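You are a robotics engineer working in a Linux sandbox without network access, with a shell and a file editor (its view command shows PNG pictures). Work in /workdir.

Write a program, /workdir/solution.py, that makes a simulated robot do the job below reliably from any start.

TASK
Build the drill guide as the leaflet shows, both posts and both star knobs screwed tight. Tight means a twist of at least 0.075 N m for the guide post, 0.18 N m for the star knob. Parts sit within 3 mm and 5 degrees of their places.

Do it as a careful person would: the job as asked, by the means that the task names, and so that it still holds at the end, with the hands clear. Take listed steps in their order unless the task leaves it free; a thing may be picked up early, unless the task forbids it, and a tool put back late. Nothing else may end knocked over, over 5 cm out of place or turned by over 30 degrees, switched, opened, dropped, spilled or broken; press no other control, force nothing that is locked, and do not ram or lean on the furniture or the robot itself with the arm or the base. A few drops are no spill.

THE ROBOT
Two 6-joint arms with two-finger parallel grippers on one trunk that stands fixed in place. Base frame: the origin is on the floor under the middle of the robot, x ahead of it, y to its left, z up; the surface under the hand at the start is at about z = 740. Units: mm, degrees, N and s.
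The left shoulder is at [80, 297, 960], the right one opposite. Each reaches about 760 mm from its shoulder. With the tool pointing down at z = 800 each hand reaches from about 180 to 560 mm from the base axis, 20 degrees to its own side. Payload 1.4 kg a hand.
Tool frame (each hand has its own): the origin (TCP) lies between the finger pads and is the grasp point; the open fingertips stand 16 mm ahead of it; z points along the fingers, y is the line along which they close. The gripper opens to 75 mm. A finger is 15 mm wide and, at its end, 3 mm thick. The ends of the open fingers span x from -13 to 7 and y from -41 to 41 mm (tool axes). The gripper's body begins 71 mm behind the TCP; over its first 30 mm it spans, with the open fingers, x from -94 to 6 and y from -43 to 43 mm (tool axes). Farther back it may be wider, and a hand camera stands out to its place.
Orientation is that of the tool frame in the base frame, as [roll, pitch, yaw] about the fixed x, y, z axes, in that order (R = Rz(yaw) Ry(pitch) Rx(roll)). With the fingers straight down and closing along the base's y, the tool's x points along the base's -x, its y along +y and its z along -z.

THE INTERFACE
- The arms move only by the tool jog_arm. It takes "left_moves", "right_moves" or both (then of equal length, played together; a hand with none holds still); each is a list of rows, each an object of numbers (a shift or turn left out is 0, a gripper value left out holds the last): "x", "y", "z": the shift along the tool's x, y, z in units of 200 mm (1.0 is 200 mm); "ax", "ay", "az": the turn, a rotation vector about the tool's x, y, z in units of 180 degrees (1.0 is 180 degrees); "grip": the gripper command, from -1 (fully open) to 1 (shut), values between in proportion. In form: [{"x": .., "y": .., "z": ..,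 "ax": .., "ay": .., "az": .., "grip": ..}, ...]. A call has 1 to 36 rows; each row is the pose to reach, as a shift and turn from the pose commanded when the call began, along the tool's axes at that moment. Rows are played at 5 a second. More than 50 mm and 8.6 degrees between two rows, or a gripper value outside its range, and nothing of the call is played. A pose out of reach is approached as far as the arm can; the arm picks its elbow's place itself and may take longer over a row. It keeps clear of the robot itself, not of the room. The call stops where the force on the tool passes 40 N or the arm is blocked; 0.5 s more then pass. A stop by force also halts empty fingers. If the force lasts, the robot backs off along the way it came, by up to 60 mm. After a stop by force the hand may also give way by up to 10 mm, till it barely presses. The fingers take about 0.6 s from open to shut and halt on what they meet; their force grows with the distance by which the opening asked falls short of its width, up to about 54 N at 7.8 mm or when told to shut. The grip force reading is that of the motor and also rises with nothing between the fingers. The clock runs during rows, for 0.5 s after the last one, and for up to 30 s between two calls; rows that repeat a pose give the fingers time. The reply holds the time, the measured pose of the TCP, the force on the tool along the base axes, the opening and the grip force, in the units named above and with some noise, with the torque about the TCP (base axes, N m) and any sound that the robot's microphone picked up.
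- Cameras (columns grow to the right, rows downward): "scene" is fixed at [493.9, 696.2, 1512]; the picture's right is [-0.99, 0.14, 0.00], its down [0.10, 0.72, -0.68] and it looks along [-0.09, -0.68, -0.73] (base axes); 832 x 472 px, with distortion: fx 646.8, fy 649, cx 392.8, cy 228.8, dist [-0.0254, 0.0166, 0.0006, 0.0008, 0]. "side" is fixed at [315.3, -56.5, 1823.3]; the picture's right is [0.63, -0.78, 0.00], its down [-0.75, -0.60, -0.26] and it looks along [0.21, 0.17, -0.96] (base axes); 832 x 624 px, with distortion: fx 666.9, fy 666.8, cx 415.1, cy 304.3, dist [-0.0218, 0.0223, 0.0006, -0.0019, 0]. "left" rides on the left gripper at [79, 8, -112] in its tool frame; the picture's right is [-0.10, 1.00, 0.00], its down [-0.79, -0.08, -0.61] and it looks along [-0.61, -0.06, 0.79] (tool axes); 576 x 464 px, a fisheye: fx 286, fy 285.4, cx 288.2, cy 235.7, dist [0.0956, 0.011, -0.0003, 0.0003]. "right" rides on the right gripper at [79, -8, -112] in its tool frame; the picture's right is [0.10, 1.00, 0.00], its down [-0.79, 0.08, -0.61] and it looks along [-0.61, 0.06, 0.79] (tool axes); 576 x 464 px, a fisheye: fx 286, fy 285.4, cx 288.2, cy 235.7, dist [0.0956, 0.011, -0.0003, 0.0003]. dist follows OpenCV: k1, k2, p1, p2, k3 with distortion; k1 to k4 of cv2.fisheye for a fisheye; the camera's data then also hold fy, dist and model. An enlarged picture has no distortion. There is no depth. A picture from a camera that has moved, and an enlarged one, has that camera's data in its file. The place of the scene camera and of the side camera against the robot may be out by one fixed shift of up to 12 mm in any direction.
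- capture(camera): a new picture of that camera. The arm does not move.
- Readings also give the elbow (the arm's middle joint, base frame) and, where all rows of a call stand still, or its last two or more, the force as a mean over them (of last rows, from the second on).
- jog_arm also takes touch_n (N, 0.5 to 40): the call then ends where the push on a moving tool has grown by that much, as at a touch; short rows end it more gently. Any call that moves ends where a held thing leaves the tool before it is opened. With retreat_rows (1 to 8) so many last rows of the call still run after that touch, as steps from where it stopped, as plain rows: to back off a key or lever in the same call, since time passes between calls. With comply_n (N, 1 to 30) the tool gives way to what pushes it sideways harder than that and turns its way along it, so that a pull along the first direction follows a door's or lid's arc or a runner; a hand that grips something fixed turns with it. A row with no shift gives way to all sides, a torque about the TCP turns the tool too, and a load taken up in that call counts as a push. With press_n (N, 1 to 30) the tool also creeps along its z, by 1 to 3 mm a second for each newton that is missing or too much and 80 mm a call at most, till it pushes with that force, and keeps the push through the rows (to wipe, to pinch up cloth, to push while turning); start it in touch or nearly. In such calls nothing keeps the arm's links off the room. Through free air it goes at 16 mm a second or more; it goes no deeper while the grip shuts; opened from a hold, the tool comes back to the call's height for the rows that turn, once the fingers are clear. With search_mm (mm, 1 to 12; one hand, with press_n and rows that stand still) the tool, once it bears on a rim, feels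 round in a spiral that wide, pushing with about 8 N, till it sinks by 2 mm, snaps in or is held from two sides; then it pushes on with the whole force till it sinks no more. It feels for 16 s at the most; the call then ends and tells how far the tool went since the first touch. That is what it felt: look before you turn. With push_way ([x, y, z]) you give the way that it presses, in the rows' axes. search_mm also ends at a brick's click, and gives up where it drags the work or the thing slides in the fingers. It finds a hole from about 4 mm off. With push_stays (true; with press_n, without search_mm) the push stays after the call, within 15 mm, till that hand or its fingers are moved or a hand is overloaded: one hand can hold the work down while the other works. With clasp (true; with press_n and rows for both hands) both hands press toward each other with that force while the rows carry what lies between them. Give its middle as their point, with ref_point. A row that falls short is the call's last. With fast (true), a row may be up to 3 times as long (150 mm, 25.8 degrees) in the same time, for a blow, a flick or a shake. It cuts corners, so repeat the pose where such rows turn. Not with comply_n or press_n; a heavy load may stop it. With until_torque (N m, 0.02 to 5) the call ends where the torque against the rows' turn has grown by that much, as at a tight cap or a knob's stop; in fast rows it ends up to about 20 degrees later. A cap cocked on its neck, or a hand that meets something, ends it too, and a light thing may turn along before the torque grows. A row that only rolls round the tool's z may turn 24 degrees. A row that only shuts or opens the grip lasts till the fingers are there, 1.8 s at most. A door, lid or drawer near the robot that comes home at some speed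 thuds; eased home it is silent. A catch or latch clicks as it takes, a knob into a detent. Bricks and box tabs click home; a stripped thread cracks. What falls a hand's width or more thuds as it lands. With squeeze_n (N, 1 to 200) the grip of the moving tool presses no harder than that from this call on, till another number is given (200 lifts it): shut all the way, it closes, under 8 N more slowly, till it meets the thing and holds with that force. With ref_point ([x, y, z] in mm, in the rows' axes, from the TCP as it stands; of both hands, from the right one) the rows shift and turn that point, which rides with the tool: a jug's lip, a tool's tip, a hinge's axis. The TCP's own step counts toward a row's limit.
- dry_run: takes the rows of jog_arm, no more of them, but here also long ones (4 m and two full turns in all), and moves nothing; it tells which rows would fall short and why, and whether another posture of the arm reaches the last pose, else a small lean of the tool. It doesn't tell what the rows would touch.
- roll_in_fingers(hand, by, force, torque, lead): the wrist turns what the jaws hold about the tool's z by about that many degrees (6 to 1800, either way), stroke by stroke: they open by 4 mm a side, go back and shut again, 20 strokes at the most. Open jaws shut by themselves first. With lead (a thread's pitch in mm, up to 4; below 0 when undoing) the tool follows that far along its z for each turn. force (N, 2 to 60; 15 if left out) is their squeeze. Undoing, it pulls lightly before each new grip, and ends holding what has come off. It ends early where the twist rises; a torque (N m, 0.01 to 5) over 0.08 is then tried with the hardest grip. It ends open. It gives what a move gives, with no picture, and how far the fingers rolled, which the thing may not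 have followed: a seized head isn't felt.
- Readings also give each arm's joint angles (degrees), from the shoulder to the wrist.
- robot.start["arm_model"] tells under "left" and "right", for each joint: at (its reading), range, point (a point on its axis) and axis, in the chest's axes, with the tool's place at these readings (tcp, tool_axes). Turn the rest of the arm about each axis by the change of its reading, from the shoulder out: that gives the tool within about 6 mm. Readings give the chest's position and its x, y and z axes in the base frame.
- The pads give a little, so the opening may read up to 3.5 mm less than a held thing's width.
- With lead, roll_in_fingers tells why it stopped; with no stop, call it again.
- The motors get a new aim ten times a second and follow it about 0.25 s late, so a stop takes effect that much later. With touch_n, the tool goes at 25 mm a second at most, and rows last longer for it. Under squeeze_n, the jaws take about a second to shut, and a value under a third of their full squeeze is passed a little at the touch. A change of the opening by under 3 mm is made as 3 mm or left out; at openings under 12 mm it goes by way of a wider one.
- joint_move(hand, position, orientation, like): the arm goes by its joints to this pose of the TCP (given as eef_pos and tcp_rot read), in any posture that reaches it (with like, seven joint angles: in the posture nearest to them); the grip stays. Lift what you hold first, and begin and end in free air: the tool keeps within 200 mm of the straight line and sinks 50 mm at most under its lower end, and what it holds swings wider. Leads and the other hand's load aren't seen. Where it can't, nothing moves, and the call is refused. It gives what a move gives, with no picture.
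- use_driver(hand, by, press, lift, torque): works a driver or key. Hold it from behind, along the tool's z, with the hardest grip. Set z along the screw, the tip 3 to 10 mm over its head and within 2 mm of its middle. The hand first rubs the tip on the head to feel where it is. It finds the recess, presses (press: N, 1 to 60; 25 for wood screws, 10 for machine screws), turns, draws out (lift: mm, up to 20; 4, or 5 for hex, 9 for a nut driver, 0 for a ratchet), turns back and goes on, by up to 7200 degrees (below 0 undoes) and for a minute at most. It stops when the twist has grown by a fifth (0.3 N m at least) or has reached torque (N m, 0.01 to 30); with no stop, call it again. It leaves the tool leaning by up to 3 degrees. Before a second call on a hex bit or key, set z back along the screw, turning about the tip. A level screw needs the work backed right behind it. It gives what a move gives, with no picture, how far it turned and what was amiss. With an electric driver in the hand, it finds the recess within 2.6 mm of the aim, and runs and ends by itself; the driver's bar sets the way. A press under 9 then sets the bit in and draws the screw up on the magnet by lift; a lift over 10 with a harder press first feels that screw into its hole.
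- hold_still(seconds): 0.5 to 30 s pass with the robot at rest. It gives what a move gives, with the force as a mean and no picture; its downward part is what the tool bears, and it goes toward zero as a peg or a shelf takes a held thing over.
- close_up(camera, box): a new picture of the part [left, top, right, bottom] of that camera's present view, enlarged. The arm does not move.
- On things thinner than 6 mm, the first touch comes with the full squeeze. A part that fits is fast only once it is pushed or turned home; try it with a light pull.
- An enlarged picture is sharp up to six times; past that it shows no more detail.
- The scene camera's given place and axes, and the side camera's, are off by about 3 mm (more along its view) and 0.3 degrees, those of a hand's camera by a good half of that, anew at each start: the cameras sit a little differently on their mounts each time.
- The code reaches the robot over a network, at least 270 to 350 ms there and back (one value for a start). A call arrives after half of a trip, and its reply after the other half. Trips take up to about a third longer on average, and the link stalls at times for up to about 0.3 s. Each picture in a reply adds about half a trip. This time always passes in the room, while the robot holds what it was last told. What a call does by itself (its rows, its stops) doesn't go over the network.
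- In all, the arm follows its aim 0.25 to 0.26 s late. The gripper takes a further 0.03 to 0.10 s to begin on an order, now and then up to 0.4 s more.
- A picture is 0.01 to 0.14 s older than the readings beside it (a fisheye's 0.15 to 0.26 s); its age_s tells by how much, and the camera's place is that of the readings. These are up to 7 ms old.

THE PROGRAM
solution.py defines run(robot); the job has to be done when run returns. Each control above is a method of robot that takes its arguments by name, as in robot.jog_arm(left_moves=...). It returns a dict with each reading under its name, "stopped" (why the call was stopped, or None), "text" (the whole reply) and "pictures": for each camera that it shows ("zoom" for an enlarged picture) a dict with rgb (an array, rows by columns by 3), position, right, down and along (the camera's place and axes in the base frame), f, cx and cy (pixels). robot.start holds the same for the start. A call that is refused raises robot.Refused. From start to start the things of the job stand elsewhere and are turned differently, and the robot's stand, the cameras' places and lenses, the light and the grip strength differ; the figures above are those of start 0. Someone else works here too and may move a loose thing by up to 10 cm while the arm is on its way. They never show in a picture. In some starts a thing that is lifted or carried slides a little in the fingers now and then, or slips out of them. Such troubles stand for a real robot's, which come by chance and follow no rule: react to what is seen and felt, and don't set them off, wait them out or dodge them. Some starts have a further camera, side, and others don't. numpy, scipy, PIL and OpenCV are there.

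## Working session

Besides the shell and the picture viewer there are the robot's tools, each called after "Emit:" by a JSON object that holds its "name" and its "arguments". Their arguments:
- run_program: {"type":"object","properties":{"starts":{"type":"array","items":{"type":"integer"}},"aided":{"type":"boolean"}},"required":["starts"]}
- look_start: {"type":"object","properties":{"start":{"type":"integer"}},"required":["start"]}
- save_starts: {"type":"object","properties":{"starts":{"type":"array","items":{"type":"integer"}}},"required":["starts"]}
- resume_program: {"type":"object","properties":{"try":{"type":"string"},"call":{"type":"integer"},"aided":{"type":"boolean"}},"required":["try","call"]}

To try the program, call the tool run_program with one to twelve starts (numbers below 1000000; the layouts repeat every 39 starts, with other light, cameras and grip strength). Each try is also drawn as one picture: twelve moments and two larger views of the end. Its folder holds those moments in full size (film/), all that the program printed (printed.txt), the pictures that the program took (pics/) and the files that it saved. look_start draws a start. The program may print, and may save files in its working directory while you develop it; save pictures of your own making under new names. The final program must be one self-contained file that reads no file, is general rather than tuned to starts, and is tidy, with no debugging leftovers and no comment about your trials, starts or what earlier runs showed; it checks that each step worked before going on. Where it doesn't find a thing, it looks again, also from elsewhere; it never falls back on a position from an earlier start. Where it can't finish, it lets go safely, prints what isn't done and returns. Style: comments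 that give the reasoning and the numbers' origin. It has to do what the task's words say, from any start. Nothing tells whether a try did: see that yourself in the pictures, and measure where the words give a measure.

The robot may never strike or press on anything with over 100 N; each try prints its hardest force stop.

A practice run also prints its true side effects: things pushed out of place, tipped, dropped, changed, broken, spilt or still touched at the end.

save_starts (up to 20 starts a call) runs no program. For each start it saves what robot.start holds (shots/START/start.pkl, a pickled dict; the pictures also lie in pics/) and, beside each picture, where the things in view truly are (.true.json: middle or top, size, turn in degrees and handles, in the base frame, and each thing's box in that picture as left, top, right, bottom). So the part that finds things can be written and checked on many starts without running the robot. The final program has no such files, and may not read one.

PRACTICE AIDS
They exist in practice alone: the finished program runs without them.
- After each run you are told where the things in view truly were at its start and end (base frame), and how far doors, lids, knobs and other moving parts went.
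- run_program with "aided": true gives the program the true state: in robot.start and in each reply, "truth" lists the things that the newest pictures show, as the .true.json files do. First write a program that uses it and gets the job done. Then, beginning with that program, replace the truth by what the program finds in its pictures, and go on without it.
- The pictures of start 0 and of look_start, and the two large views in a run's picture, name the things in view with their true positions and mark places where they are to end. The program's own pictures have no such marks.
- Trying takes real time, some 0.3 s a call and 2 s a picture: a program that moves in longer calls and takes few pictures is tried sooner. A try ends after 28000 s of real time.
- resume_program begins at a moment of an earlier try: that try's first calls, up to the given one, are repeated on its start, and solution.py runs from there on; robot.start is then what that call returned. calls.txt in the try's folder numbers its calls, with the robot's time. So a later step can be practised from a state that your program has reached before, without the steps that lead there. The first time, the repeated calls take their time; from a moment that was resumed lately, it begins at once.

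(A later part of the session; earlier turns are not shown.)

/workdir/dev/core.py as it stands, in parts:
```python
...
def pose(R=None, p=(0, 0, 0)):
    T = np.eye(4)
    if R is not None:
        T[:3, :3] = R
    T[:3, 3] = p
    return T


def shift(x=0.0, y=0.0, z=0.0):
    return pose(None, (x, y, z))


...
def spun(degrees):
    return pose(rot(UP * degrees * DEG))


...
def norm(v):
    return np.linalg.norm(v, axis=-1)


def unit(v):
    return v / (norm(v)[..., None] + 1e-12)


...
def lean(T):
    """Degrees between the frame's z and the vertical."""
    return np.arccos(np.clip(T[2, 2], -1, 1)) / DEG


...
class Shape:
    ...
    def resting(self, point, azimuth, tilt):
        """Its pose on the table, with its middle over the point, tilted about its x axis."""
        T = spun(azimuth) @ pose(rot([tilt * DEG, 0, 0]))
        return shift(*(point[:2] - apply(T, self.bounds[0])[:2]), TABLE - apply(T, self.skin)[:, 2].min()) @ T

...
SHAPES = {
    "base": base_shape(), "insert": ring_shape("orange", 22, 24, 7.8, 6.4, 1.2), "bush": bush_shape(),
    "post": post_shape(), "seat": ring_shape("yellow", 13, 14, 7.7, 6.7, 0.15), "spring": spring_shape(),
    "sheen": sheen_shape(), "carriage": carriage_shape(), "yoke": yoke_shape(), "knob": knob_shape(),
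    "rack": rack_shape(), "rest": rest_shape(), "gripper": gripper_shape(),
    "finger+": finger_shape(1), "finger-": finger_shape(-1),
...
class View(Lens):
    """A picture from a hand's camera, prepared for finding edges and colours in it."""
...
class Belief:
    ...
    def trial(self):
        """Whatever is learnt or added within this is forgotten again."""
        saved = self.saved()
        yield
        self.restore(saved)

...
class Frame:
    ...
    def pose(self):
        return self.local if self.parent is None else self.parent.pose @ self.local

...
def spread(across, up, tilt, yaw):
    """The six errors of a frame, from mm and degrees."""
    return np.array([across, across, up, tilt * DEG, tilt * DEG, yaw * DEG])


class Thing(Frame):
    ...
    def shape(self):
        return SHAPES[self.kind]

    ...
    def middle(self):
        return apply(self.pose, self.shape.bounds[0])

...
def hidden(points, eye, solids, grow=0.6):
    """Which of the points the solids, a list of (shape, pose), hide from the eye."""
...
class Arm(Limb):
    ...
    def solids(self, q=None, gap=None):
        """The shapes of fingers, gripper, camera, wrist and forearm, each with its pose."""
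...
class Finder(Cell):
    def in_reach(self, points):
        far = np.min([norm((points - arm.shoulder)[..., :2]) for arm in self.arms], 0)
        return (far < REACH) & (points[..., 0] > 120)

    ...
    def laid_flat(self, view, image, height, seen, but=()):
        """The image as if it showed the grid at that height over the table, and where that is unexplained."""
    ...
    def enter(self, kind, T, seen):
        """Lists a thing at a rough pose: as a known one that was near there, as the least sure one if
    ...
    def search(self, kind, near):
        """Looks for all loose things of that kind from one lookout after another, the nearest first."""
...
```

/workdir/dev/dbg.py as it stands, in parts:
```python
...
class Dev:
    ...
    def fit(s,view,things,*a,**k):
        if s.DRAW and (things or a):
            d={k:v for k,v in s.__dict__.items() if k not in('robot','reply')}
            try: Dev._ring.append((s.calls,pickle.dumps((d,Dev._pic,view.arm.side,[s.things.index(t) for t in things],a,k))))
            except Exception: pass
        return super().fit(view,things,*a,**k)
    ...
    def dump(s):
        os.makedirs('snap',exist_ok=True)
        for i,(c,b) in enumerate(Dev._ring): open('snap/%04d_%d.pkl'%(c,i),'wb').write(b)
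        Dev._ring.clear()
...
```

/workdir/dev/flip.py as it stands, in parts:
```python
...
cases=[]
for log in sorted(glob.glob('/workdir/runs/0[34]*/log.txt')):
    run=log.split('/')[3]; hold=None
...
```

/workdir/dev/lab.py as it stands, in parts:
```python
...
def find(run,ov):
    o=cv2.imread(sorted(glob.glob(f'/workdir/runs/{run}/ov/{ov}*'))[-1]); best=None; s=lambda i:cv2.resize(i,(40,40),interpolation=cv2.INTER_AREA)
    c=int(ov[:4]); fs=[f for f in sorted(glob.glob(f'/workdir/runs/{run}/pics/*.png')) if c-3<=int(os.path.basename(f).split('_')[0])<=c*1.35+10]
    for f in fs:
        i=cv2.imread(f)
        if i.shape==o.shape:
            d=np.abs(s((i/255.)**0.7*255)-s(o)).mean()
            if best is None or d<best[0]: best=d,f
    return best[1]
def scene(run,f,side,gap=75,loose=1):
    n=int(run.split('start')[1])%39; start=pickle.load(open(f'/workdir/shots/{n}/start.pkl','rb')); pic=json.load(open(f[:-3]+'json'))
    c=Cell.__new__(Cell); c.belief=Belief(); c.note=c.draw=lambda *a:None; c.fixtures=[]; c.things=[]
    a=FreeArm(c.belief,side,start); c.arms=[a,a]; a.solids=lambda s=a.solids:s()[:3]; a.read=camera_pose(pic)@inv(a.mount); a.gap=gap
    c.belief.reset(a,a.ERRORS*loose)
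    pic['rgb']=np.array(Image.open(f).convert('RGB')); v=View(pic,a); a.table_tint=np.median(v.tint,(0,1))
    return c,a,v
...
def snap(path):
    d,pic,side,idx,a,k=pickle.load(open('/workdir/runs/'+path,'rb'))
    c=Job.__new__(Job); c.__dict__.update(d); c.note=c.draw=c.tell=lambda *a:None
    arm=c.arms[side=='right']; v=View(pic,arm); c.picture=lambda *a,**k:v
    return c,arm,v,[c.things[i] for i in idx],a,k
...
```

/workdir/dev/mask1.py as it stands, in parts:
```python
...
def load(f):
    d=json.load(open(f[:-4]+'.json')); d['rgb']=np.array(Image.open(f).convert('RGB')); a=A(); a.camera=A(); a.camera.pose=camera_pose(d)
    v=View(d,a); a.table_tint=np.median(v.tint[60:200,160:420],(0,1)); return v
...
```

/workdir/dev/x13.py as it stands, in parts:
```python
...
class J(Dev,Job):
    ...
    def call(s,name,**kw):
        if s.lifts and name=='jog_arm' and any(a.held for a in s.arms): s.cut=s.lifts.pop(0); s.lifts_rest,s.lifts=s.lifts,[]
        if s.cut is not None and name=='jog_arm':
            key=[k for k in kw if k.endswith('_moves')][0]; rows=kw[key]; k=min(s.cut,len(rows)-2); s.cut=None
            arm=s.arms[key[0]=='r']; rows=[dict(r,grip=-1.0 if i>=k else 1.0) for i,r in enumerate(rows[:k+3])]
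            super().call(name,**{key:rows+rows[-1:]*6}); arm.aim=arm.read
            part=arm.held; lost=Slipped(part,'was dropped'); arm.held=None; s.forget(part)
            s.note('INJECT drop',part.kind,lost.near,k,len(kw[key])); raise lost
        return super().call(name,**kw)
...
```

View /workdir/pics/m.png

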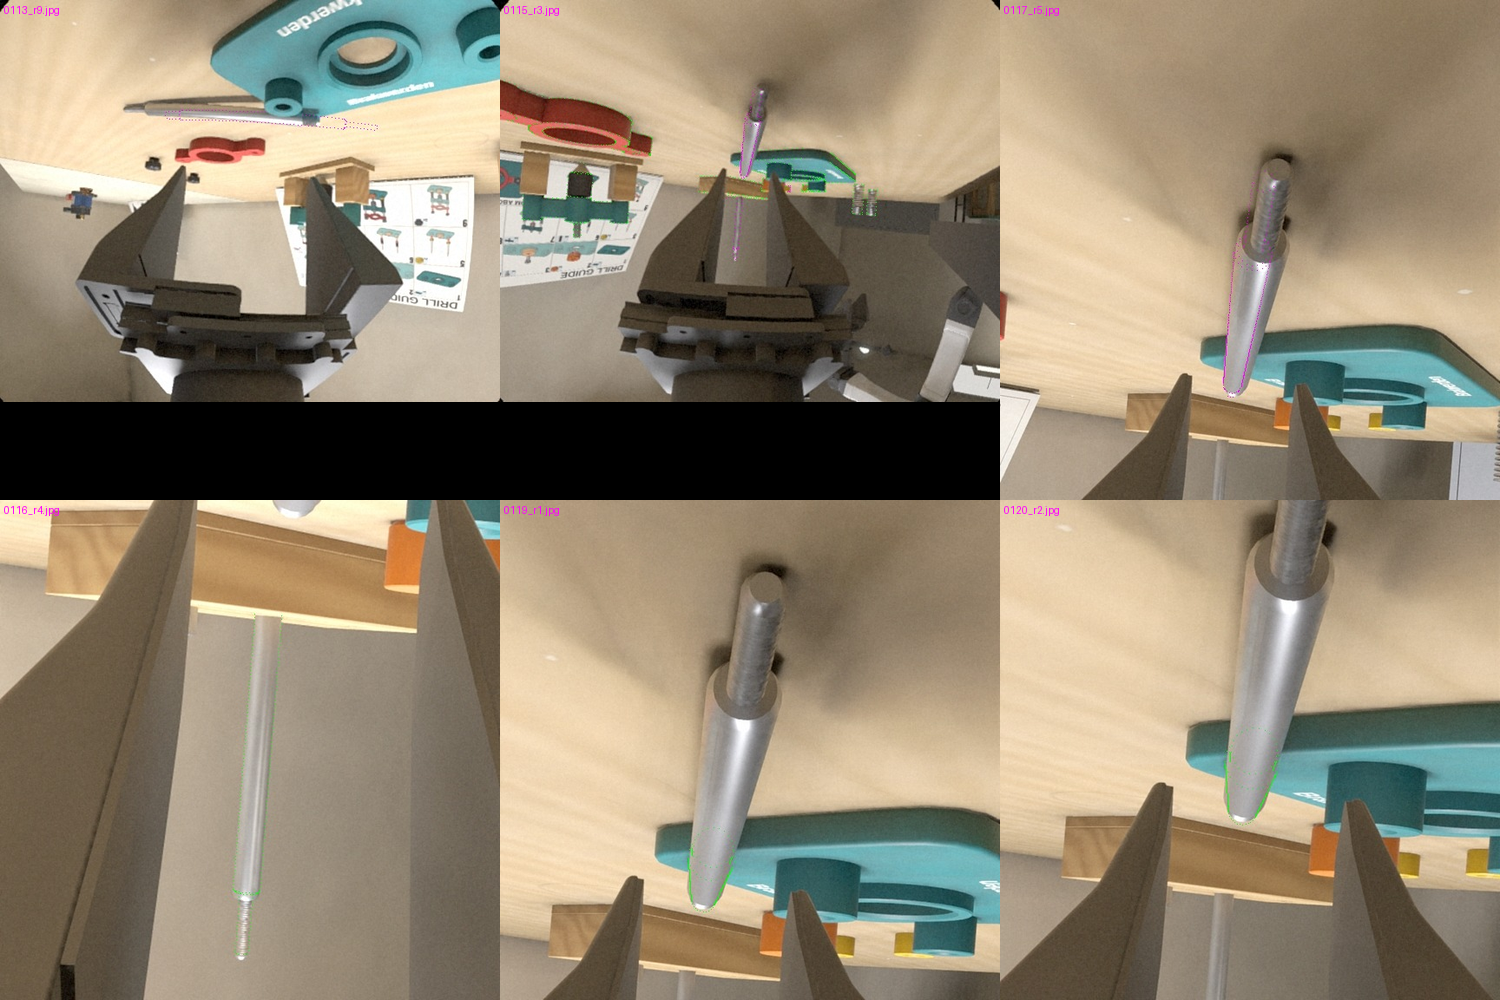

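```bash
cd /workdir; ls -lt dev | head -30; cat dev/dbg.py; grep -n "sheen" -B1 -A3 src/a_geometry.py; sed -n 51,150p src/b_vision.py
```

```text
total 432
drwxr-xr-x 2 agent agent   4096 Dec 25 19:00 __pycache__
-rw-r--r-- 1 agent agent    558 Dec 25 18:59 plans.json
-rw-r--r-- 1 agent agent   3055 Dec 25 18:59 x13.py
-rw-r--r-- 1 agent agent 140477 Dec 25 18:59 core.py
-rw-r--r-- 1 agent agent   1156 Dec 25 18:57 flip2.py
-rw-r--r-- 1 agent agent  12024 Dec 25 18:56 flip.pkl
-rw-r--r-- 1 agent agent    902 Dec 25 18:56 flip.py
-rw-r--r-- 1 agent agent    623 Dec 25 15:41 k5.py
-rw-r--r-- 1 agent agent   1139 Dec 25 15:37 k4.py
-rw-r--r-- 1 agent agent   1164 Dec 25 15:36 k3.py
-rw-r--r-- 1 agent agent    561 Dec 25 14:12 k2.py
-rw-r--r-- 1 agent agent    647 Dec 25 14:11 k1.py
-rw-r--r-- 1 agent agent   4069 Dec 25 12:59 sim.py
-rw-r--r-- 1 agent agent   1612 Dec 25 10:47 lab.py
-rw-r--r-- 1 agent agent   5474 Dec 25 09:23 dbg.py
-rw-r--r-- 1 agent agent   2119 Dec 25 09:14 errdata.py
-rw-r--r-- 1 agent agent   2013 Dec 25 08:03 mc.py
-rw-r--r-- 1 agent agent    482 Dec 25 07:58 mask2.py
-rw-r--r-- 1 agent agent    620 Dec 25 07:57 mask1.py
-rw-r--r-- 1 agent agent    582 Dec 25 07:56 feas1.py
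-rw-r--r-- 1 agent agent    141 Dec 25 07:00 troubles.json
-rw-r--r-- 1 agent agent   1736 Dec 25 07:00 x12.py
-rw-r--r-- 1 agent agent    731 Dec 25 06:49 tint1.py
-rw-r--r-- 1 agent agent    670 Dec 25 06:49 heldstat.py
-rw-r--r-- 1 agent agent    688 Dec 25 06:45 idstat.py
-rw-r--r-- 1 agent agent    464 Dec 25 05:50 x9.py
-rw-r--r-- 1 agent agent   2198 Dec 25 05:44 x11.py
-rw-r--r-- 1 agent agent    896 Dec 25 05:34 lay.py
-rw-r--r-- 1 agent agent   1355 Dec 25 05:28 reach2.py
import sys; sys.path.insert(0,'/workdir/dev')
from core import *
import pickle,time
np.set_printoptions(suppress=True,linewidth=200,precision=2)
KIND={'drill guide base':'base','centre insert':'insert','spring seat':'seat','top yoke':'yoke','chuck carriage':'carriage','star knob':'knob','return spring':'spring','guide post':'post','drill bush':'bush','post rack':'rack','carriage rest':'rest'}
def overlay(view,things,blockers,path=None,k=2,col=(0,255,0),img=None):
    if img is None:
        g=(view.rgb/255.)**0.7*255
        img=cv2.resize(g.astype(np.uint8),None,fx=k,fy=k,interpolation=cv2.INTER_CUBIC)
    for t in things:
        if t.kind=='rest': continue
        try: F=Fit(view,t,lambda:blockers(t)); F.view=view; px=F.outline(spacing=4)[0]
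        except Exception as e: continue
        for x,y in px[view.within(px,0)]:
            cv2.circle(img,(int((x+.5)*k),int((y+.5)*k)),1 if k>1 else 0,col,-1)
    if path: cv2.imwrite(path,img[...,::-1])
    return img

import os
class Dev:
    """Mixed into the job in practice runs."""
    _log=None; _n=0; calls=0; clock=0; truth={}; DRAW=True
    def note(s,*a):
        if Dev._log is None: Dev._log=open('log.txt','w')
        if a[0] in('FAILED','  STUCK'): s.dump()
        print('%3d %5.0f'%(s.calls,s.clock),*[np.round(x,2) if isinstance(x,(float,np.ndarray,list)) and not (isinstance(x,list) and x and not isinstance(x[0],float)) else x for x in a],file=Dev._log,flush=True)
    _ring=collections.deque(maxlen=4)
    def fit(s,view,things,*a,**k):
        if s.DRAW and (things or a):
            d={k:v for k,v in s.__dict__.items() if k not in('robot','reply')}
            try: Dev._ring.append((s.calls,pickle.dumps((d,Dev._pic,view.arm.side,[s.things.index(t) for t in things],a,k))))
            except Exception: pass
        return super().fit(view,things,*a,**k)
    _pic=None
    def dump(s):
        os.makedirs('snap',exist_ok=True)
        for i,(c,b) in enumerate(Dev._ring): open('snap/%04d_%d.pkl'%(c,i),'wb').write(b)
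        Dev._ring.clear()
    def call(s,name,**kw):
        r=super().call(name,**kw)
        if name in('capture','close_up'): Dev._pic=dict(list(r['pictures'].values())[0])
        pass; s.calls+=1; s.clock=r.get('clock',s.clock)
        if r.get('stopped'): s.note('   STOP',name,r['stopped'][:110])
        for line in r['text'].split('\n'):
            if name not in('capture','close_up') and not line.startswith(('left','right','chest','clock','stopped')): s.note('   TEXT',line[:150])
        if 'truth' in r:
            s.truth=r['truth']; s.watch_truth()
        s.reply=r
        return r
    _last={}
    def watch_truth(s):
        # logs things that moved or tipped while no hand held their kind
        for kind in set(KIND.values()):
            now=[x for x in s.truth if KIND.get(x['name'])==kind]
            old=Dev._last.setdefault(kind,[])
            held=any(a.held and a.held.kind==kind for a in s.arms)
            for x in now:
                c=np.array(x['centre'])
                near=[o for o in old if norm(np.array(o['centre'])-c)<4 and abs((o.get('tilt') or 0)-(x.get('tilt') or 0))<8]
                if not near:
                    if not held and len(old)>=COUNTS.get(kind,1): s.note('   TRUTH moved',kind,x['centre'],'tilt',x.get('tilt'),'yaw',x['yaw'])
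                    old.append(x)
                else: near[0].update(x) if held else None
    def draw(s,view,things,found):
        if not s.DRAW: return
        bl=lambda t:s.blockers(view.arm,t)
        img=overlay(view,found,bl,k=1); img=overlay(view,[t for t in things if t not in found],bl,k=1,col=(255,0,255),img=img)
        os.makedirs('ov',exist_ok=True); Dev._n+=1; cv2.imwrite('ov/%04d_%s%d.jpg'%(s.calls,view.arm.side[0],Dev._n%10),img[...,::-1],[1,92])
    def tell(s,t):
        c=apply(t.pose,t.shape.bounds[0]); tr=[x for x in s.truth if KIND.get(x['name'])==t.kind]
        x=min(tr,key=lambda x:norm(np.array(x['centre'])-c)) if tr else None
        s.note('  ',t.kind,'believed',c,'foot %.1f lean %.1f'%(t.pose[2,3],lean(t.pose)),*(['true',x['centre'],x['foot_top_z'],x.get('tilt'),x['yaw']] if x else []))
    def true(s,t):
        c=apply(t.pose,t.shape.bounds[0]); tr=[x for x in s.truth if KIND.get(x['name'])==t.kind]
        x=min(tr,key=lambda x:norm(np.array(x['centre'])-c)) if tr else None
        return x and '%s z%d t%s y%d'%([int(v) for v in x['centre'][:2]],x['foot_top_z'][0],x.get('tilt'),x['yaw'])
    def checkpoint(s,tag):
        r,s.robot=s.robot,None; rep,s.reply=getattr(s,'reply',None),None
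        pickle.dump(s.__dict__,open('ck_%s.pkl'%tag,'wb')); s.robot=r; s.reply=rep; s.note('CHECKPOINT',tag,'call',s.calls)
    @classmethod
    def restore(cls,robot,run,tag):
        s=cls.__new__(cls); s.__dict__.update(pickle.load(open(f'/workdir/runs/{run}/ck_{tag}.pkl','rb'))); s.robot=robot; return s
    def from_truth(s):
        for t in s.robot.start['truth']:
            if t['name'] in KIND:
                s.things.append(Thing(s.belief,KIND[t['name']],None,shift(*t['centre'][:2],t['foot_top_z'][0])@spun(t['yaw']),spread(1.5,.1,.05,1*bool(SHAPES[KIND[t['name']]].period)) if KIND[t['name']]!='post' else spread(1,.3,1,0)))
        g=lambda k:[t for t in s.things if t.kind==k]
        if not g('rest'): s.things.append(Thing(s.belief,'rest',None,shift(z=-14)@g('carriage')[0].pose,spread(1,.1,.05,1)))
        for t in g('post')+g('bush'): t.hand_over(g('rack')[0])
        g('carriage')[0].hand_over(g('rest')[0])
311-
312:def sheen_shape():
313-    """A lying post mirrors the table on its flanks, and is grey only where it mirrors the room. By the
314-    law of reflection, that strip looks like a post 0.7 times as wide and 0.4 radii higher."""
315-    s = post_shape(0.7)
--
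416-    "post": post_shape(), "seat": ring_shape("yellow", 13, 14, 7.7, 6.7, 0.15), "spring": spring_shape(),
417:    "sheen": sheen_shape(), "carriage": carriage_shape(), "yoke": yoke_shape(), "knob": knob_shape(),
418-    "rack": rack_shape(), "rest": rest_shape(), "gripper": gripper_shape(),
419-    "finger+": finger_shape(1), "finger-": finger_shape(-1),
420-    # A tilted cube on a bar; wide enough for either hand, as the two sit to opposite sides.
class View(Lens):
    """A picture from a hand's camera, prepared for finding edges and colours in it."""

    WAYS = 12   # edge directions told apart
    # The parts' tints, as log(red / green) and log(blue / green) less those of the table. Taken
    # against the table, they depend little on the light and the camera's colour cast.
    TINTS = {"teal": (-0.64, 0.29), "red": (0.69, 0.14), "orange": (0.36, -0.35), "yellow": (0.0, -0.58)}

    def __init__(self, picture, arm):
        super().__init__(picture)
        self.arm = arm
        self.rgb = picture["rgb"]
        self.image = cv2.GaussianBlur(self.rgb.astype(np.float32), (0, 0), 0.7)
        # The logarithm gives an edge in the gripper's shadow the same strength as one in light.
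        self.log = np.log(cv2.GaussianBlur(self.image, (0, 0), 1.0) + 12)
        self.slopes = [cv2.Sobel(self.log, -1, *order) / 8 for order in ((1, 0), (0, 1))]
        self.maps = {}
        self.tint = self.log[..., [0, 2]] - self.log[..., [1]]

    def reduced(self, factor, hues_only):
        """The same view with fewer pixels; with hues only, it has neither shadows nor highlights."""
        rgb = np.exp(self.log - self.log.mean(2, keepdims=True)) ** 4 * 60 if hues_only else self.rgb
        rgb = cv2.resize(rgb, None, fx=factor, fy=factor, interpolation=cv2.INTER_AREA)
        (f, fy), (cx, cy) = self.f * factor, (self.centre + 0.5) * factor - 0.5
        model = "fisheye" if self.fisheye else None
        return View({"rgb": rgb, "f": f, "fy": fy, "cx": cx, "cy": cy, "dist": self.k, "model": model}, self.arm)

    def on_level(self, pixels, z):
        """Where the rays of these pixels reach that height; far away if they never do."""
        camera = self.arm.camera.pose
        rays = self.rays(pixels) @ camera[:3, :3].T
        return camera[:3, 3] + rays * ((z - camera[2, 3]) / np.minimum(rays[:, 2], -0.01))[:, None]

    def pixels_of(self, points):
        return self.project(apply(inv(self.arm.camera.pose), points))

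    def painted(self, colour):
        """Which pixels have that colour. Black plastic and steel both show as small dark grey spots;
        steel may also mirror the ceiling, and then is only bluer than the wood round it."""
        tint = self.tint - self.arm.table_tint
        if colour not in self.TINTS:
            size = int(55 * self.f[0] / (self.arm.camera.pose[2, 3] - TABLE))     # 55 mm on the table
            patch = np.ones((size, size), np.uint8)
            spots = cv2.morphologyEx(self.log.mean(2), cv2.MORPH_BLACKHAT, patch) > 0.35
            if colour == "steel":
                spots |= cv2.morphologyEx(tint[..., 1].clip(0), cv2.MORPH_TOPHAT, patch) > 0.13
            return spots & (tint[..., 1] > 0) & (np.abs(tint[..., 0]) < 0.25)
        tints = np.array(list(self.TINTS.values()))
        along = tint @ unit(tints).T
        i = list(self.TINTS).index(colour)
        return (along.argmax(2) == i) & (along[..., i] > 0.5 * norm(tints[i]))

    def edge_map(self, way):
        """From 0 to 1: how clearly an edge with this normal passes each pixel."""
        if way not in self.maps:
            c, s = np.cos(way * np.pi / self.WAYS), np.sin(way * np.pi / self.WAYS)
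            gx, gy = self.slopes
            across, along = gx * c + gy * s, gy * c - gx * s
            clear = (np.sqrt(np.einsum("ijk,ijk->ij", across, across))
                     - np.sqrt(np.einsum("ijk,ijk->ij", along, along))).clip(0).astype(np.float32)
            self.maps[way] = cv2.GaussianBlur(clear / (clear + 0.04), (0, 0), 1.5)
        return self.maps[way]

    def match(self, pixels, normals, reach):
        """The mean edge strength under an outline, for every shift of it up to reach pixels."""
        total = np.zeros((2 * reach + 1, 2 * reach + 1), np.float32)
        ways = np.round(np.arctan2(normals[:, 1], normals[:, 0]) / np.pi * self.WAYS).astype(int)
        for (x, y), way in zip(np.round(pixels).astype(int) - reach, ways % self.WAYS):
            patch = self.edge_map(way)[max(y, 0):max(y + 2 * reach + 1, 0),
                                       max(x, 0):max(x + 2 * reach + 1, 0)]
            top, left = max(-y, 0), max(-x, 0)
            total[top:top + patch.shape[0], left:left + patch.shape[1]] += patch
        return total / len(pixels)

    def nearest_edges(self, pixels, normals, reach):
        """For each point, the offset along its normal to the likeliest edge, and its clarity."""
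        steps = np.arange(-reach - 2, reach + 3)
        sideways = normals[:, ::-1] * [-1, 1]
        profiles = []
        for aside in (-1.5, 0, 1.5):
            grid = (pixels + aside * sideways)[:, None] + steps[:, None] * normals[:, None]
            profiles.append(cv2.remap(self.image, grid.astype(np.float32), None, cv2.INTER_LINEAR,
                                      borderMode=cv2.BORDER_REPLICATE))
        mean = sum(profiles) / 3
        slope = norm(mean[:, 2:] - mean[:, :-2]) / 2
        before, here, after = slope[:, :-2], slope[:, 1:-1], slope[:, 2:]
        curve = np.minimum(before - 2 * here + after, -1e-6)
        offset = steps[2:-2] + np.clip(0.5 * (before - after) / curve, -0.5, 0.5)
        # An edge that crosses the profile at a slant belongs to something else.
        slant = norm(profiles[2] - profiles[0])[:, 2:-2] / 3
        strength = (here - slant).clip(0) * (here >= before) * (here > after)
        strength /= strength + 1.0 + 0.01 * norm(mean[:, 2:-2])
        best = (np.sqrt(here) * strength * np.exp(-0.5 * (offset / (0.6 * reach)) ** 2)).argmax(1)
        rows = np.arange(len(pixels))
        return offset[rows, best], strength[rows, best]


# ---------------------------------------------------------------------------------------------
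# What the robot believes: one Kalman filter over the arms' errors and the places of all things
# ---------------------------------------------------------------------------------------------
```

```bash
cd /workdir; cat > dev/pk.py <<'EOF'
from lab import *
import re,os
out=[]
for log in sorted(glob.glob('/workdir/runs/0[34]*/log.txt')):
    run=log.split('/')[3]
    if not os.path.isdir(f'/workdir/runs/{run}/ov') or not os.path.isdir(f'/workdir/runs/{run}/pics') or int(run[:3])<33: continue
    L=open(log).read().split('\n'); true=None; n=0; lastpeak=-9; held=False; ovs=sorted(os.listdir(f'/workdir/runs/{run}/ov'))
    for i,l in enumerate(L):
        if 'INJECT drop' in l: true=None; n=0; kind=l.split()[4]
        m=re.search(r'TRUTH moved post \[([^\]]*)\] tilt (\d+)',l)
        if m and int(m[2])>60: true=(np.array(m[1].replace(',',' ').split(),float),int(m[2]))
        if ' closed ' in l: true=None
        if ' peak ' in l and true is not None and n<3:
            c=int(l.split()[0])
            prev=[k for k in L[max(i-400,0):i] if ' peak ' in k]
            if any(int(k.split()[0])>=c-3 for k in prev): continue
            # the scan's full picture: the last ov of fisheye size at or before this call
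            for o in [o for o in ovs if c-6<=int(o[:4])<=c][::-1]:
                im=cv2.imread(f'/workdir/runs/{run}/ov/{o}')
                if im.shape[:2]==(464,576): out.append((run,o,true)); n+=1; break
print(len(out)); res=[]
for run,o,true in out:
    try: res.append((run,o,true,find(run,o[:7])))
    except Exception as e: print('no',run,o)
pickle.dump(res,open('pk.pkl','wb')); print(len(res))
EOF
cd dev; time python3 pk.py
```

```text
32
32
real	0m9.012s
user	0m8.354s
sys	0m0.511s
```

```bash
cd /workdir; cat > dev/pk2.py <<'EOF'
from lab import *
cases=pickle.load(open('pk.pkl','rb'))
def scores_of(c,view,mode):
    tint, usable = c.laid_flat(view, view.tint - view.arm.table_tint, 10, [], [])
    hue=(tint[..., 1] > 0.05) & (np.abs(tint[..., 0]) < 0.3)
    grey, scores = usable & hue, []
    if mode==2:
        broad=cv2.dilate(cv2.morphologyEx(np.uint8(hue),cv2.MORPH_OPEN,np.ones((9,9))),np.ones((3,3)))>0
        grey=grey&~broad
    for turn in range(0, 180, 3):
        along, across = spun(turn)[:2, :2].T
        flanks = [cv2.warpAffine(tint, np.c_[np.eye(2), side / CELL * across], tint.shape[1::-1]) for side in (-12, 12)]
        contrast = np.minimum(*(norm(tint - flank) for flank in flanks))
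        if mode==1:
            for f in flanks: contrast=contrast*~((f[..., 1] > 0.1) & (np.abs(f[..., 0]) < 0.3))
        ends = np.round(28 + np.outer([-28, 28], along)).astype(int).tolist()
        line = cv2.line(np.zeros((57, 57), np.float32), *ends, 1.0)
        scores.append(cv2.filter2D(np.float32(grey * contrast / (contrast + 0.1)), -1, line / line.sum()))
    return np.array(scores).max(0)*c.in_reach(GRID)
for run,o,(true,tilt),f in cases:
    side={'l':'left','r':'right'}[o[5]]
    c,a,v=scene(run,f,side); c.__class__=Job; c.arms=[a,a]
    c.in_reach=lambda p:(np.minimum(norm((p-[80,297,0])[...,:2]),norm((p-[80,-297,0])[...,:2]))<720)&(p[...,0]>120)
    c.unexplained=lambda view,points,seen,but=():~hidden(points,a.camera.pose[:3,3],a.solids()[:3],3)
    if np.abs(a.table_tint).max()>0: 
        first=sorted(glob.glob(f'/workdir/runs/{run}/pics/*_{side}.png'))
        first=[p for p in first if int(os.path.basename(p).split('_')[0])>0][0]
        pic=json.load(open(first[:-3]+'json')); pic['rgb']=np.array(Image.open(first).convert('RGB')); a.table_tint=np.median(View(pic,a).tint[60:200,160:420],(0,1))
    near=norm((GRID-true)[...,:2]); s=''
    for mode in (0,1,2):
        b=scores_of(c,v,mode); far=b*(near>110); at=np.unravel_index(far.argmax(),far.shape)
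        s+=' | %.2f vs %.2f %s'%(b[near<40].max(),far.max(),GRID[at][:2].astype(int))
    print(run,o[:6],true[:2].astype(int),tilt,s,flush=True)
EOF
cd dev; time python3 pk2.py
```

```text
034_start46 0224_r [ 286 -191] 90  | 0.62 vs 0.54 [422  90] | 0.62 vs 0.53 [422  90] | 0.62 vs 0.54 [422  90]
034_start46 0229_r [ 286 -191] 90  | 0.54 vs 0.55 [416  84] | 0.54 vs 0.55 [407  69] | 0.54 vs 0.55 [416  84]
034_start46 0234_r [ 286 -191] 90  | 0.52 vs 0.57 [422  96] | 0.52 vs 0.57 [422  96] | 0.52 vs 0.57 [422  96]
034_start50 0175_r [377 195] 90  | 0.68 vs 0.57 [449 627] | 0.64 vs 0.57 [449 627] | 0.68 vs 0.57 [449 627]
038_start78 0152_r [527  24] 90  | 0.72 vs 0.65 [599 111] | 0.72 vs 0.65 [599 111] | 0.72 vs 0.65 [599 111]
038_start78 0174_l [539  24] 90  | 0.69 vs 0.26 [359  84] | 0.65 vs 0.26 [359  84] | 0.69 vs 0.26 [359  84]
039_start90 0364_l [373 353] 90  | 0.71 vs 0.27 [317 258] | 0.71 vs 0.27 [317 258] | 0.71 vs 0.27 [317 258]
041_start113 0210_l [729 126] 90  | 0.23 vs 0.56 [ 755 -189] | 0.16 vs 0.33 [ 749 -546] | 0.18 vs 0.37 [ 797 -309]
041_start113 0216_l [729 126] 90  | 0.11 vs 0.51 [335   9] | 0.04 vs 0.46 [455 -15] | 0.07 vs 0.51 [335   9]
041_start113 0224_l [729 126] 90  | 0.00 vs 0.20 [ 593 -105] | 0.00 vs 0.20 [ 593 -105] | 0.00 vs 0.20 [ 593 -105]Traceback (most recent call last):
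  File "/workdir/dev/pk2.py", line 32, in <module>
    s+=' | %.2f vs %.2f %s'%(b[near<40].max(),far.max(),GRID[at][:2].astype(int))
                             ~~~~~~~~~~~~~~^^
    return umr_maximum(a, axis, None, out, keepdims, initial, where)
ValueError: zero-size array to reduction operation maximum which has no identity

real	0m15.611s
user	0m20.561s
sys	0m0.148s
```

```bash
cd /workdir/dev; python3 - <<'EOF'
from lab import *
cases=[c for c in pickle.load(open('pk.pkl','rb')) if 150<c[2][0][0]<700 and abs(c[2][0][1])<600][7:]
for o in ('0065_l2','0071_r0','0079_r0','0087_l0'):
    cases.append(('043_start133',o,(np.array([398.,-34,765]),77),find('043_start133',o)))
pickle.dump(cases,open('pk.pkl','wb'))
EOF
python3 pk2.py
```

```text
042_start122 0156_l [419 236] 90  | 0.12 vs 0.53 [797 327] | 0.12 vs 0.52 [797 327] | 0.12 vs 0.53 [797 327]
042_start122 0163_l [419 236] 90  | 0.67 vs 0.54 [443 -39] | 0.61 vs 0.54 [788 312] | 0.67 vs 0.54 [443 -39]
042_start122 0171_l [419 236] 90  | 0.63 vs 0.44 [716 621] | 0.63 vs 0.44 [716 621] | 0.63 vs 0.32 [362 333]
042_start122 0267_l [525 426] 90  | 0.72 vs 0.54 [ 476 -369] | 0.72 vs 0.47 [440 -21] | 0.72 vs 0.49 [440 -30]
042_start122 0274_l [525 426] 90  | 0.70 vs 0.71 [629 387] | 0.70 vs 0.71 [629 387] | 0.70 vs 0.71 [629 387]
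042_start123 0171_l [586 308] 108  | 0.13 vs 0.53 [587 624] | 0.12 vs 0.53 [587 624] | 0.13 vs 0.48 [638 627]
042_start123 0178_l [586 308] 108  | 0.66 vs 0.36 [635 480] | 0.66 vs 0.33 [620 414] | 0.66 vs 0.34 [620 414]
042_start123 0522_r [423  33] 161  | 0.44 vs 0.60 [425 624] | 0.40 vs 0.60 [425 624] | 0.44 vs 0.53 [350 291]
043_start130 0049_r [ 460 -183] 81  | 0.70 vs 0.57 [797 339] | 0.70 vs 0.57 [797 339] | 0.70 vs 0.57 [797 339]
043_start130 0055_r [ 460 -183] 81  | 0.57 vs 0.60 [155  -3] | 0.57 vs 0.36 [470 -51] | 0.57 vs 0.38 [470 -51]
043_start130 0061_l [ 460 -183] 81  | 0.68 vs 0.53 [713 -78] | 0.65 vs 0.32 [ 452 -297] | 0.68 vs 0.43 [ 764 -150]
043_start131 0058_l [ 568 -124] 90  | 0.66 vs 0.52 [ 737 -144] | 0.66 vs 0.39 [785 216] | 0.66 vs 0.46 [ 785 -222]
043_start131 0065_r [ 568 -124] 90  | 0.72 vs 0.73 [764 141] | 0.72 vs 0.73 [764 141] | 0.72 vs 0.73 [764 141]
043_start132 0085_l [ 349 -128] 95  | 0.65 vs 0.51 [ 743 -165] | 0.62 vs 0.46 [791 234] | 0.65 vs 0.46 [791 234]
043_start132 0093_l [ 349 -128] 95  | 0.67 vs 0.39 [ 287 -219] | 0.66 vs 0.39 [ 287 -219] | 0.67 vs 0.39 [ 287 -219]
043_start132 0102_r [ 349 -128] 95  | 0.65 vs 0.53 [548  57] | 0.63 vs 0.34 [323  90] | 0.65 vs 0.52 [305 -12]
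043_start135 0079_r [288 -71] 97  | 0.55 vs 0.65 [797 297] | 0.54 vs 0.65 [797 297] | 0.55 vs 0.65 [797 297]
043_start135 0085_l [288 -71] 97  | 0.50 vs 0.53 [ 704 -108] | 0.48 vs 0.34 [398 -69] | 0.50 vs 0.43 [ 758 -156]
043_start135 0092_r [288 -71] 97  | 0.13 vs 0.55 [434 564] | 0.13 vs 0.31 [ 746 -210] | 0.13 vs 0.38 [413 -60]
043_start133 0065_l [398 -34] 77  | 0.62 vs 0.52 [764 -90] | 0.54 vs 0.32 [788 195] | 0.62 vs 0.32 [788 195]
043_start133 0071_r [398 -34] 77  | 0.70 vs 0.65 [773 423] | 0.68 vs 0.65 [773 423] | 0.70 vs 0.65 [773 423]
043_start133 0079_r [398 -34] 77  | 0.00 vs 0.29 [ 752 -219] | 0.00 vs 0.25 [ 737 -216] | 0.00 vs 0.24 [ 737 -171]
043_start133 0087_l [398 -34] 77  | 0.00 vs 0.20 [767 114] | 0.00 vs 0.09 [608  63] | 0.00 vs 0.10 [719 114]
```

```bash
cd /workdir/dev; grep -E "^ *(66|67|72|73) " ../runs/043_start133/log.txt | grep -E "peak|try|fit .* post" | tail -32 | cut -c1-90; cat > pk3.py <<'EOF'
from lab import *
for run,o,point,i in (('043_start133','0067_l2',(404,-39),13),('043_start133','0073_r0',(401,-30),10)):
    f=find(run,o); c,a,v=scene(run,f,{'l':'left','r':'right'}[o[5]],loose=0.3); c.__class__=Job
    first=[p for p in sorted(glob.glob(f'/workdir/runs/{run}/pics/*_{a.side}.png')) if int(os.path.basename(p).split('_')[0])>0][0]
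    pic=json.load(open(first[:-3]+'json')); pic['rgb']=np.array(Image.open(first).convert('RGB')); a.table_tint=np.median(View(pic,a).tint[60:200,160:420],(0,1))
    base=Thing(c.belief,'base',None,shift(363,0,740)@spun(-90),spread(1,.1,.02,.5)); c.things=[base]; print(c.fit(v,[base],doubts=(5,)),base.support)
    for tilt in (90,80,100):
      for turn in (-90,90):
        s=''
        for run_ in (-20,0,20):
            T=shift(z=4*(tilt==90))@SHAPES['post'].resting(np.r_[point,740.],3*i+turn,tilt)@shift(z=run_)
            with c.belief.trial():
                c.things=[base]; g=c.enter('post',T,[]); c.fit(v,g,0.3); s+=' %.2f %s %.0f |'%(g[0].support,g[0].middle.astype(int),lean(g[0].pose))
        print(tilt,turn,s)
EOF
python3 pk3.py
```

```text
 72   106   fit right post sup 0.12 n 173 sur 4.1 col 1.00 False
 72   106   fit right post sup 0.15 n 174 sur 4.7 col 1.00 False
 72   106   fit right post sup 0.12 n 111 sur 6.7 col 1.00 False
 72   106   fit right post sup 0.13 n 143 sur 3.1 col 1.00 False
 72   106   fit right post sup 0.09 n 114 sur 3.8 col 1.00 False
 72   106   fit right post sup 0.11 n 128 sur 1.2 col 1.00 False
 72   106   fit right post sup 0.11 n 144 sur 1.8 col 1.00 False
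 72   106   fit right post sup 0.10 n 140 sur 2.5 col 1.00 False
 72   106   fit right post sup 0.13 n 140 sur 2.1 col 1.00 False
 72   106   fit right post sup 0.14 n 139 sur 2.6 col 1.00 False
 72   106   fit right post sup 0.14 n 118 sur 4.1 col 1.00 False
 72   106   fit right post sup 0.11 n 105 sur 4.6 col 1.00 False
 72   106   fit right post sup 0.13 n 95 sur 5.7 col 1.00 False
 72   106   fit right post sup 0.08 n 113 sur 4.7 col 1.00 False
 72   106   fit right post sup 0.07 n 132 sur 5.6 col 1.00 False
 72   106   fit right post sup 0.16 n 149 sur 2.9 col 1.00 False
 72   106   fit right post sup 0.15 n 151 sur 1.6 col 1.00 False
 72   106   fit right post sup 0.11 n 127 sur 4.5 col 1.00 False
 72   106   peak [401. -30. 740.] 10 0.73255306
 73   106   fit right post sup 0.36 n 143 sur 0.6 col 1.00 True
 73   106   try post [496.7   25.25] 90 0.36
 73   106   fit right post sup 0.36 n 138 sur 0.5 col 1.00 True
 73   106   try post [479.38  15.25] 90 0.36
 73   106   fit right post sup 0.35 n 133 sur 0.6 col 1.00 True
 73   106   try post [462.05   5.25] 90 0.35
 73   106   fit right post sup 0.34 n 132 sur 0.6 col 1.00 True
 73   106   try post [305.3  -85.25] 90 0.34
 73   106   fit right post sup 0.31 n 133 sur 0.7 col 1.00 True
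 73   106   try post [322.62 -75.25] 90 0.31
 73   106   fit right post sup 0.32 n 140 sur 0.7 col 1.00 True
 73   106   try post [339.95 -65.25] 90 0.32
 73   106   peak [338. -66. 740.] 10 0.46146098
[<core.Thing object at 0x7fe4898ba3c0>] 0.6564989134899853
90 -90  0.42 [398 -49 754] 90 | 0.42 [398 -49 754] 90 | 0.42 [398 -49 754] 90 |
90 90  0.31 [404 -45 749] 89 | 0.30 [406 -43 750] 90 | 0.32 [404 -45 749] 90 |
80 -90  0.25 [419 -26 756] 80 | 0.24 [404 -39 760] 80 | 0.31 [396 -41 764] 80 |
80 90  0.26 [388 -51 756] 80 | 0.33 [397 -44 759] 80 | 0.31 [392 -46 762] 80 |
100 -90  0.23 [419 -26 762] 100 | 0.31 [403 -37 758] 100 | 0.29 [388 -51 755] 100 |
100 90  0.29 [388 -51 762] 100 | 0.30 [404 -39 758] 100 | 0.29 [419 -26 755] 100 |
[<core.Thing object at 0x7fe4a292b2f0>] 0.7154730818670428
90 -90  0.35 [388 -35 751] 91 | 0.36 [388 -35 751] 91 | 0.36 [388 -35 751] 91 |
90 90  0.33 [389 -34 751] 89 | 0.30 [401 -29 750] 90 | 0.28 [418 -19 750] 90 |
80 -90  0.47 [392 -34 758] 83 | 0.50 [395 -34 760] 81 | 0.51 [385 -40 765] 86 |
80 90  0.28 [383 -39 756] 80 | 0.23 [401 -29 760] 80 | 0.32 [371 -48 762] 83 |
100 -90  0.31 [384 -42 760] 100 | 0.20 [401 -30 758] 100 | 0.37 [377 -45 756] 102 |
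100 90  0.44 [384 -40 761] 97 | 0.49 [402 -29 760] 96 | 0.45 [400 -29 755] 100 |
```

```bash
cd /workdir/dev; cat > pk4.py <<'EOF'
from lab import *
import core,os,re
sheen=SHAPES['sheen']
class Plain(Fit):
    def __init__(s,view,thing,blockers):
        k=thing.kind; 
        lies=Thing.lies; Thing.lies=property(lambda t:False)
        try: super().__init__(view,thing,blockers)
        finally: Thing.lies=lies
for f in sorted(glob.glob('/workdir/runs/0[34]*/snap/*.pkl')):
    p=f[len('/workdir/runs/'):]
    if int(p[:3])<38: continue
    try: c,a,v,things,ar,k=snap(p)
    except Exception as e: continue
    if len(things)!=1 or things[0].kind!='post' or not things[0].lies: continue
    t=things[0]; d=norm(t.middle-a.camera.pose[:3,3])
    if d>230 or ar: continue
    call=int(os.path.basename(p)[:4]); L=open('/workdir/runs/'+p.split('/')[0]+'/log.txt').read().split('\n')
    tr=[m for l in L if l and int(l.split()[0])<=call and (m:=re.search(r'post believed .* true \[([^\]]*)\]',l))]
    if not tr: continue
    true=np.array(tr[-1][1].split(),float); ray=unit(t.middle-a.camera.pose[:3,3])
    s='%s d %.0f endon %.2f err %.0f'%(p.replace('/snap/',' '),d,abs(ray@t.pose[:3,2]),norm(t.middle-true))
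    for F in (Fit,Plain):
        with c.belief.trial():
            fit=F(v,t,functools.partial(c.blockers,a,t)).run(); s+=' | %.2f n%d err %.0f'%(fit.support,fit.count,norm(t.middle-true))
    print(s,flush=True)
EOF
python3 pk4.py 2>&1 | tail -70
```

```text
039_start93 0958_2.pkl d 161 endon 0.08 err 400 | 0.73 n102 err 399 | 0.46 n295 err 400
039_start93 0960_3.pkl d 141 endon 0.07 err 399 | 0.63 n110 err 398 | 0.29 n293 err 399
039_start93 1034_0.pkl d 212 endon 0.29 err 382 | 0.02 n20 err 398 | 0.58 n129 err 391
039_start93 1034_1.pkl d 218 endon 0.37 err 379 | 0.19 n79 err 393 | 0.64 n128 err 389
039_start93 1034_2.pkl d 226 endon 0.45 err 376 | 0.07 n6 err 384 | 0.59 n125 err 385
039_start93 1066_3.pkl d 108 endon 0.11 err 422 | 0.48 n144 err 422 | 0.29 n357 err 421
039_start93 1072_3.pkl d 162 endon 0.08 err 399 | 0.62 n77 err 395 | 0.29 n218 err 400
039_start93 1079_2.pkl d 217 endon 0.88 err 402 | 0.45 n143 err 402 | 0.42 n536 err 402
039_start93 1083_3.pkl d 202 endon 0.91 err 402 | 0.42 n143 err 402 | 0.43 n551 err 402
041_start113 0228_2.pkl d 220 endon 0.86 err 12 | 0.00 n0 err 12 | 0.00 n0 err 12
041_start113 0230_3.pkl d 204 endon 0.88 err 12 | 0.00 n0 err 12 | 0.00 n0 err 12
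041_start115 0303_1.pkl d 197 endon 0.96 err 963 | 0.44 n132 err 963 | 0.40 n387 err 963
041_start115 0305_2.pkl d 171 endon 0.97 err 963 | 0.40 n142 err 963 | 0.41 n595 err 963
041_start115 0307_3.pkl d 153 endon 0.98 err 963 | 0.41 n141 err 963 | 0.42 n594 err 963
041_start115 0319_1.pkl d 194 endon 0.95 err 989 | 0.51 n143 err 989 | 0.21 n405 err 990
041_start115 0322_2.pkl d 170 endon 0.97 err 989 | 0.45 n142 err 989 | 0.35 n595 err 989
041_start115 0327_3.pkl d 152 endon 0.98 err 989 | 0.35 n141 err 989 | 0.30 n592 err 989
041_start115 0340_2.pkl d 229 endon 0.98 err 988 | 0.41 n131 err 988 | 0.45 n531 err 988
041_start115 0342_3.pkl d 213 endon 0.99 err 988 | 0.43 n127 err 988 | 0.39 n527 err 988
041_start115 0356_3.pkl d 229 endon 0.98 err 976 | 0.36 n130 err 976 | 0.44 n530 err 976
041_start115 0369_2.pkl d 230 endon 0.98 err 971 | 0.48 n131 err 971 | 0.44 n531 err 971
041_start115 0371_3.pkl d 214 endon 0.99 err 971 | 0.36 n127 err 971 | 0.44 n528 err 971
041_start115 0383_2.pkl d 229 endon 0.98 err 974 | 0.48 n131 err 974 | 0.44 n531 err 974
041_start115 0386_3.pkl d 213 endon 0.99 err 974 | 0.47 n127 err 974 | 0.28 n528 err 974
041_start115 0407_3.pkl d 212 endon 0.99 err 974 | 0.38 n129 err 974 | 0.39 n527 err 974
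041_start115 0421_2.pkl d 230 endon 0.98 err 976 | 0.54 n131 err 976 | 0.43 n531 err 976
041_start115 0426_3.pkl d 214 endon 0.99 err 976 | 0.51 n127 err 976 | 0.29 n528 err 976
041_start116 0542_3.pkl d 225 endon 0.72 err 11 | 0.00 n0 err 11 | 0.00 n0 err 11
041_start119 0290_0.pkl d 210 endon 0.27 err 49 | 0.24 n153 err 51 | 0.33 n104 err 36
041_start119 0290_1.pkl d 206 endon 0.18 err 68 | 0.15 n141 err 96 | 0.24 n47 err 53
041_start119 0290_2.pkl d 224 endon 0.43 err 10 | 0.44 n124 err 8 | 0.52 n188 err 14
041_start119 0327_3.pkl d 191 endon 1.00 err 3 | 0.39 n143 err 4 | 0.30 n515 err 5
042_start120 0317_2.pkl d 225 endon 0.99 err 18 | 0.57 n131 err 17 | 0.39 n539 err 16
042_start120 0320_3.pkl d 209 endon 0.99 err 17 | 0.58 n128 err 17 | 0.38 n537 err 17
042_start120 0361_3.pkl d 196 endon 0.88 err 29 | 0.20 n138 err 13 | 0.15 n284 err 13
042_start123 0567_3.pkl d 225 endon 0.67 err 329 | 0.45 n140 err 329 | 0.72 n228 err 326
042_start123 0596_3.pkl d 187 endon 0.32 err 284 | 0.46 n92 err 283 | 0.40 n196 err 284
042_start123 0600_1.pkl d 192 endon 0.99 err 289 | 0.53 n143 err 289 | 0.42 n589 err 289
042_start123 0601_2.pkl d 192 endon 0.99 err 289 | 0.52 n143 err 289 | 0.42 n505 err 289
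042_start123 0603_3.pkl d 161 endon 1.00 err 289 | 0.19 n138 err 288 | 0.22 n588 err 289
042_start125 0252_3.pkl d 199 endon 0.16 err 11 | 0.00 n0 err 11 | 0.00 n0 err 11
042_start125 0261_3.pkl d 192 endon 0.32 err 7 | 0.00 n0 err 7 | 0.00 n0 err 7
042_start125 0270_3.pkl d 192 endon 0.32 err 7 | 0.00 n0 err 7 | 0.00 n0 err 7
042_start125 0278_3.pkl d 192 endon 0.30 err 7 | 0.00 n0 err 7 | 0.00 n0 err 7
042_start125 0327_3.pkl d 192 endon 0.32 err 7 | 0.00 n0 err 7 | 0.00 n0 err 7
042_start125 0336_3.pkl d 187 endon 0.09 err 11 | 0.00 n0 err 11 | 0.00 n0 err 11
042_start125 0345_3.pkl d 191 endon 0.30 err 10 | 0.00 n0 err 10 | 0.00 n0 err 10
042_start125 0355_3.pkl d 193 endon 0.29 err 7 | 0.00 n0 err 7 | 0.00 n0 err 7
043_start130 0071_1.pkl d 183 endon 0.01 err 5 | 0.52 n132 err 6 | 0.57 n268 err 3
043_start130 0074_2.pkl d 161 endon 0.02 err 6 | 0.54 n124 err 6 | 0.64 n302 err 3
043_start130 0077_3.pkl d 142 endon 0.06 err 6 | 0.51 n126 err 7 | 0.59 n307 err 4
043_start131 0069_2.pkl d 229 endon 0.99 err 11 | 0.75 n126 err 11 | 0.44 n537 err 13
043_start131 0072_3.pkl d 212 endon 1.00 err 11 | 0.76 n128 err 10 | 0.53 n535 err 11
043_start132 0094_1.pkl d 191 endon 0.97 err 9 | 0.44 n142 err 10 | 0.52 n460 err 5
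043_start132 0097_2.pkl d 163 endon 0.99 err 10 | 0.50 n141 err 11 | 0.52 n599 err 12
043_start132 0099_3.pkl d 147 endon 1.00 err 11 | 0.11 n143 err 11 | 0.22 n178 err 8
043_start132 0120_3.pkl d 226 endon 1.00 err 33 | 0.69 n126 err 34 | 0.34 n535 err 31
043_start132 0126_2.pkl d 201 endon 0.70 err 26 | 0.56 n119 err 26 | 0.51 n345 err 26
043_start132 0128_3.pkl d 187 endon 0.75 err 26 | 0.49 n96 err 26 | 0.50 n287 err 26
043_start132 0143_3.pkl d 208 endon 1.00 err 19 | 0.71 n126 err 20 | 0.28 n536 err 20
043_start132 0150_3.pkl d 152 endon 0.99 err 57 | 0.65 n140 err 57 | 0.41 n365 err 56
043_start132 0389_3.pkl d 121 endon 0.49 err 370 | 0.60 n96 err 370 | 0.28 n223 err 374
043_start133 0190_3.pkl d 185 endon 1.00 err 7 | 0.30 n142 err 7 | 0.41 n426 err 7
043_start133 0261_1.pkl d 188 endon 0.67 err 582 | 0.54 n118 err 583 | 0.66 n166 err 582
043_start133 0263_2.pkl d 157 endon 0.73 err 583 | 0.58 n85 err 583 | 0.61 n207 err 583
043_start133 0266_3.pkl d 141 endon 0.76 err 583 | 0.55 n70 err 583 | 0.57 n221 err 582
043_start134 0178_1.pkl d 186 endon 0.23 err 18 | 0.66 n145 err 15 | 0.46 n286 err 19
043_start134 0189_2.pkl d 187 endon 0.98 err 5 | 0.40 n144 err 4 | 0.34 n458 err 5
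043_start134 0192_3.pkl d 166 endon 0.99 err 4 | 0.38 n142 err 4 | 0.47 n594 err 5
043_start134 0215_3.pkl d 190 endon 0.06 err 3 | 0.74 n152 err 3 | 0.45 n278 err 3
```

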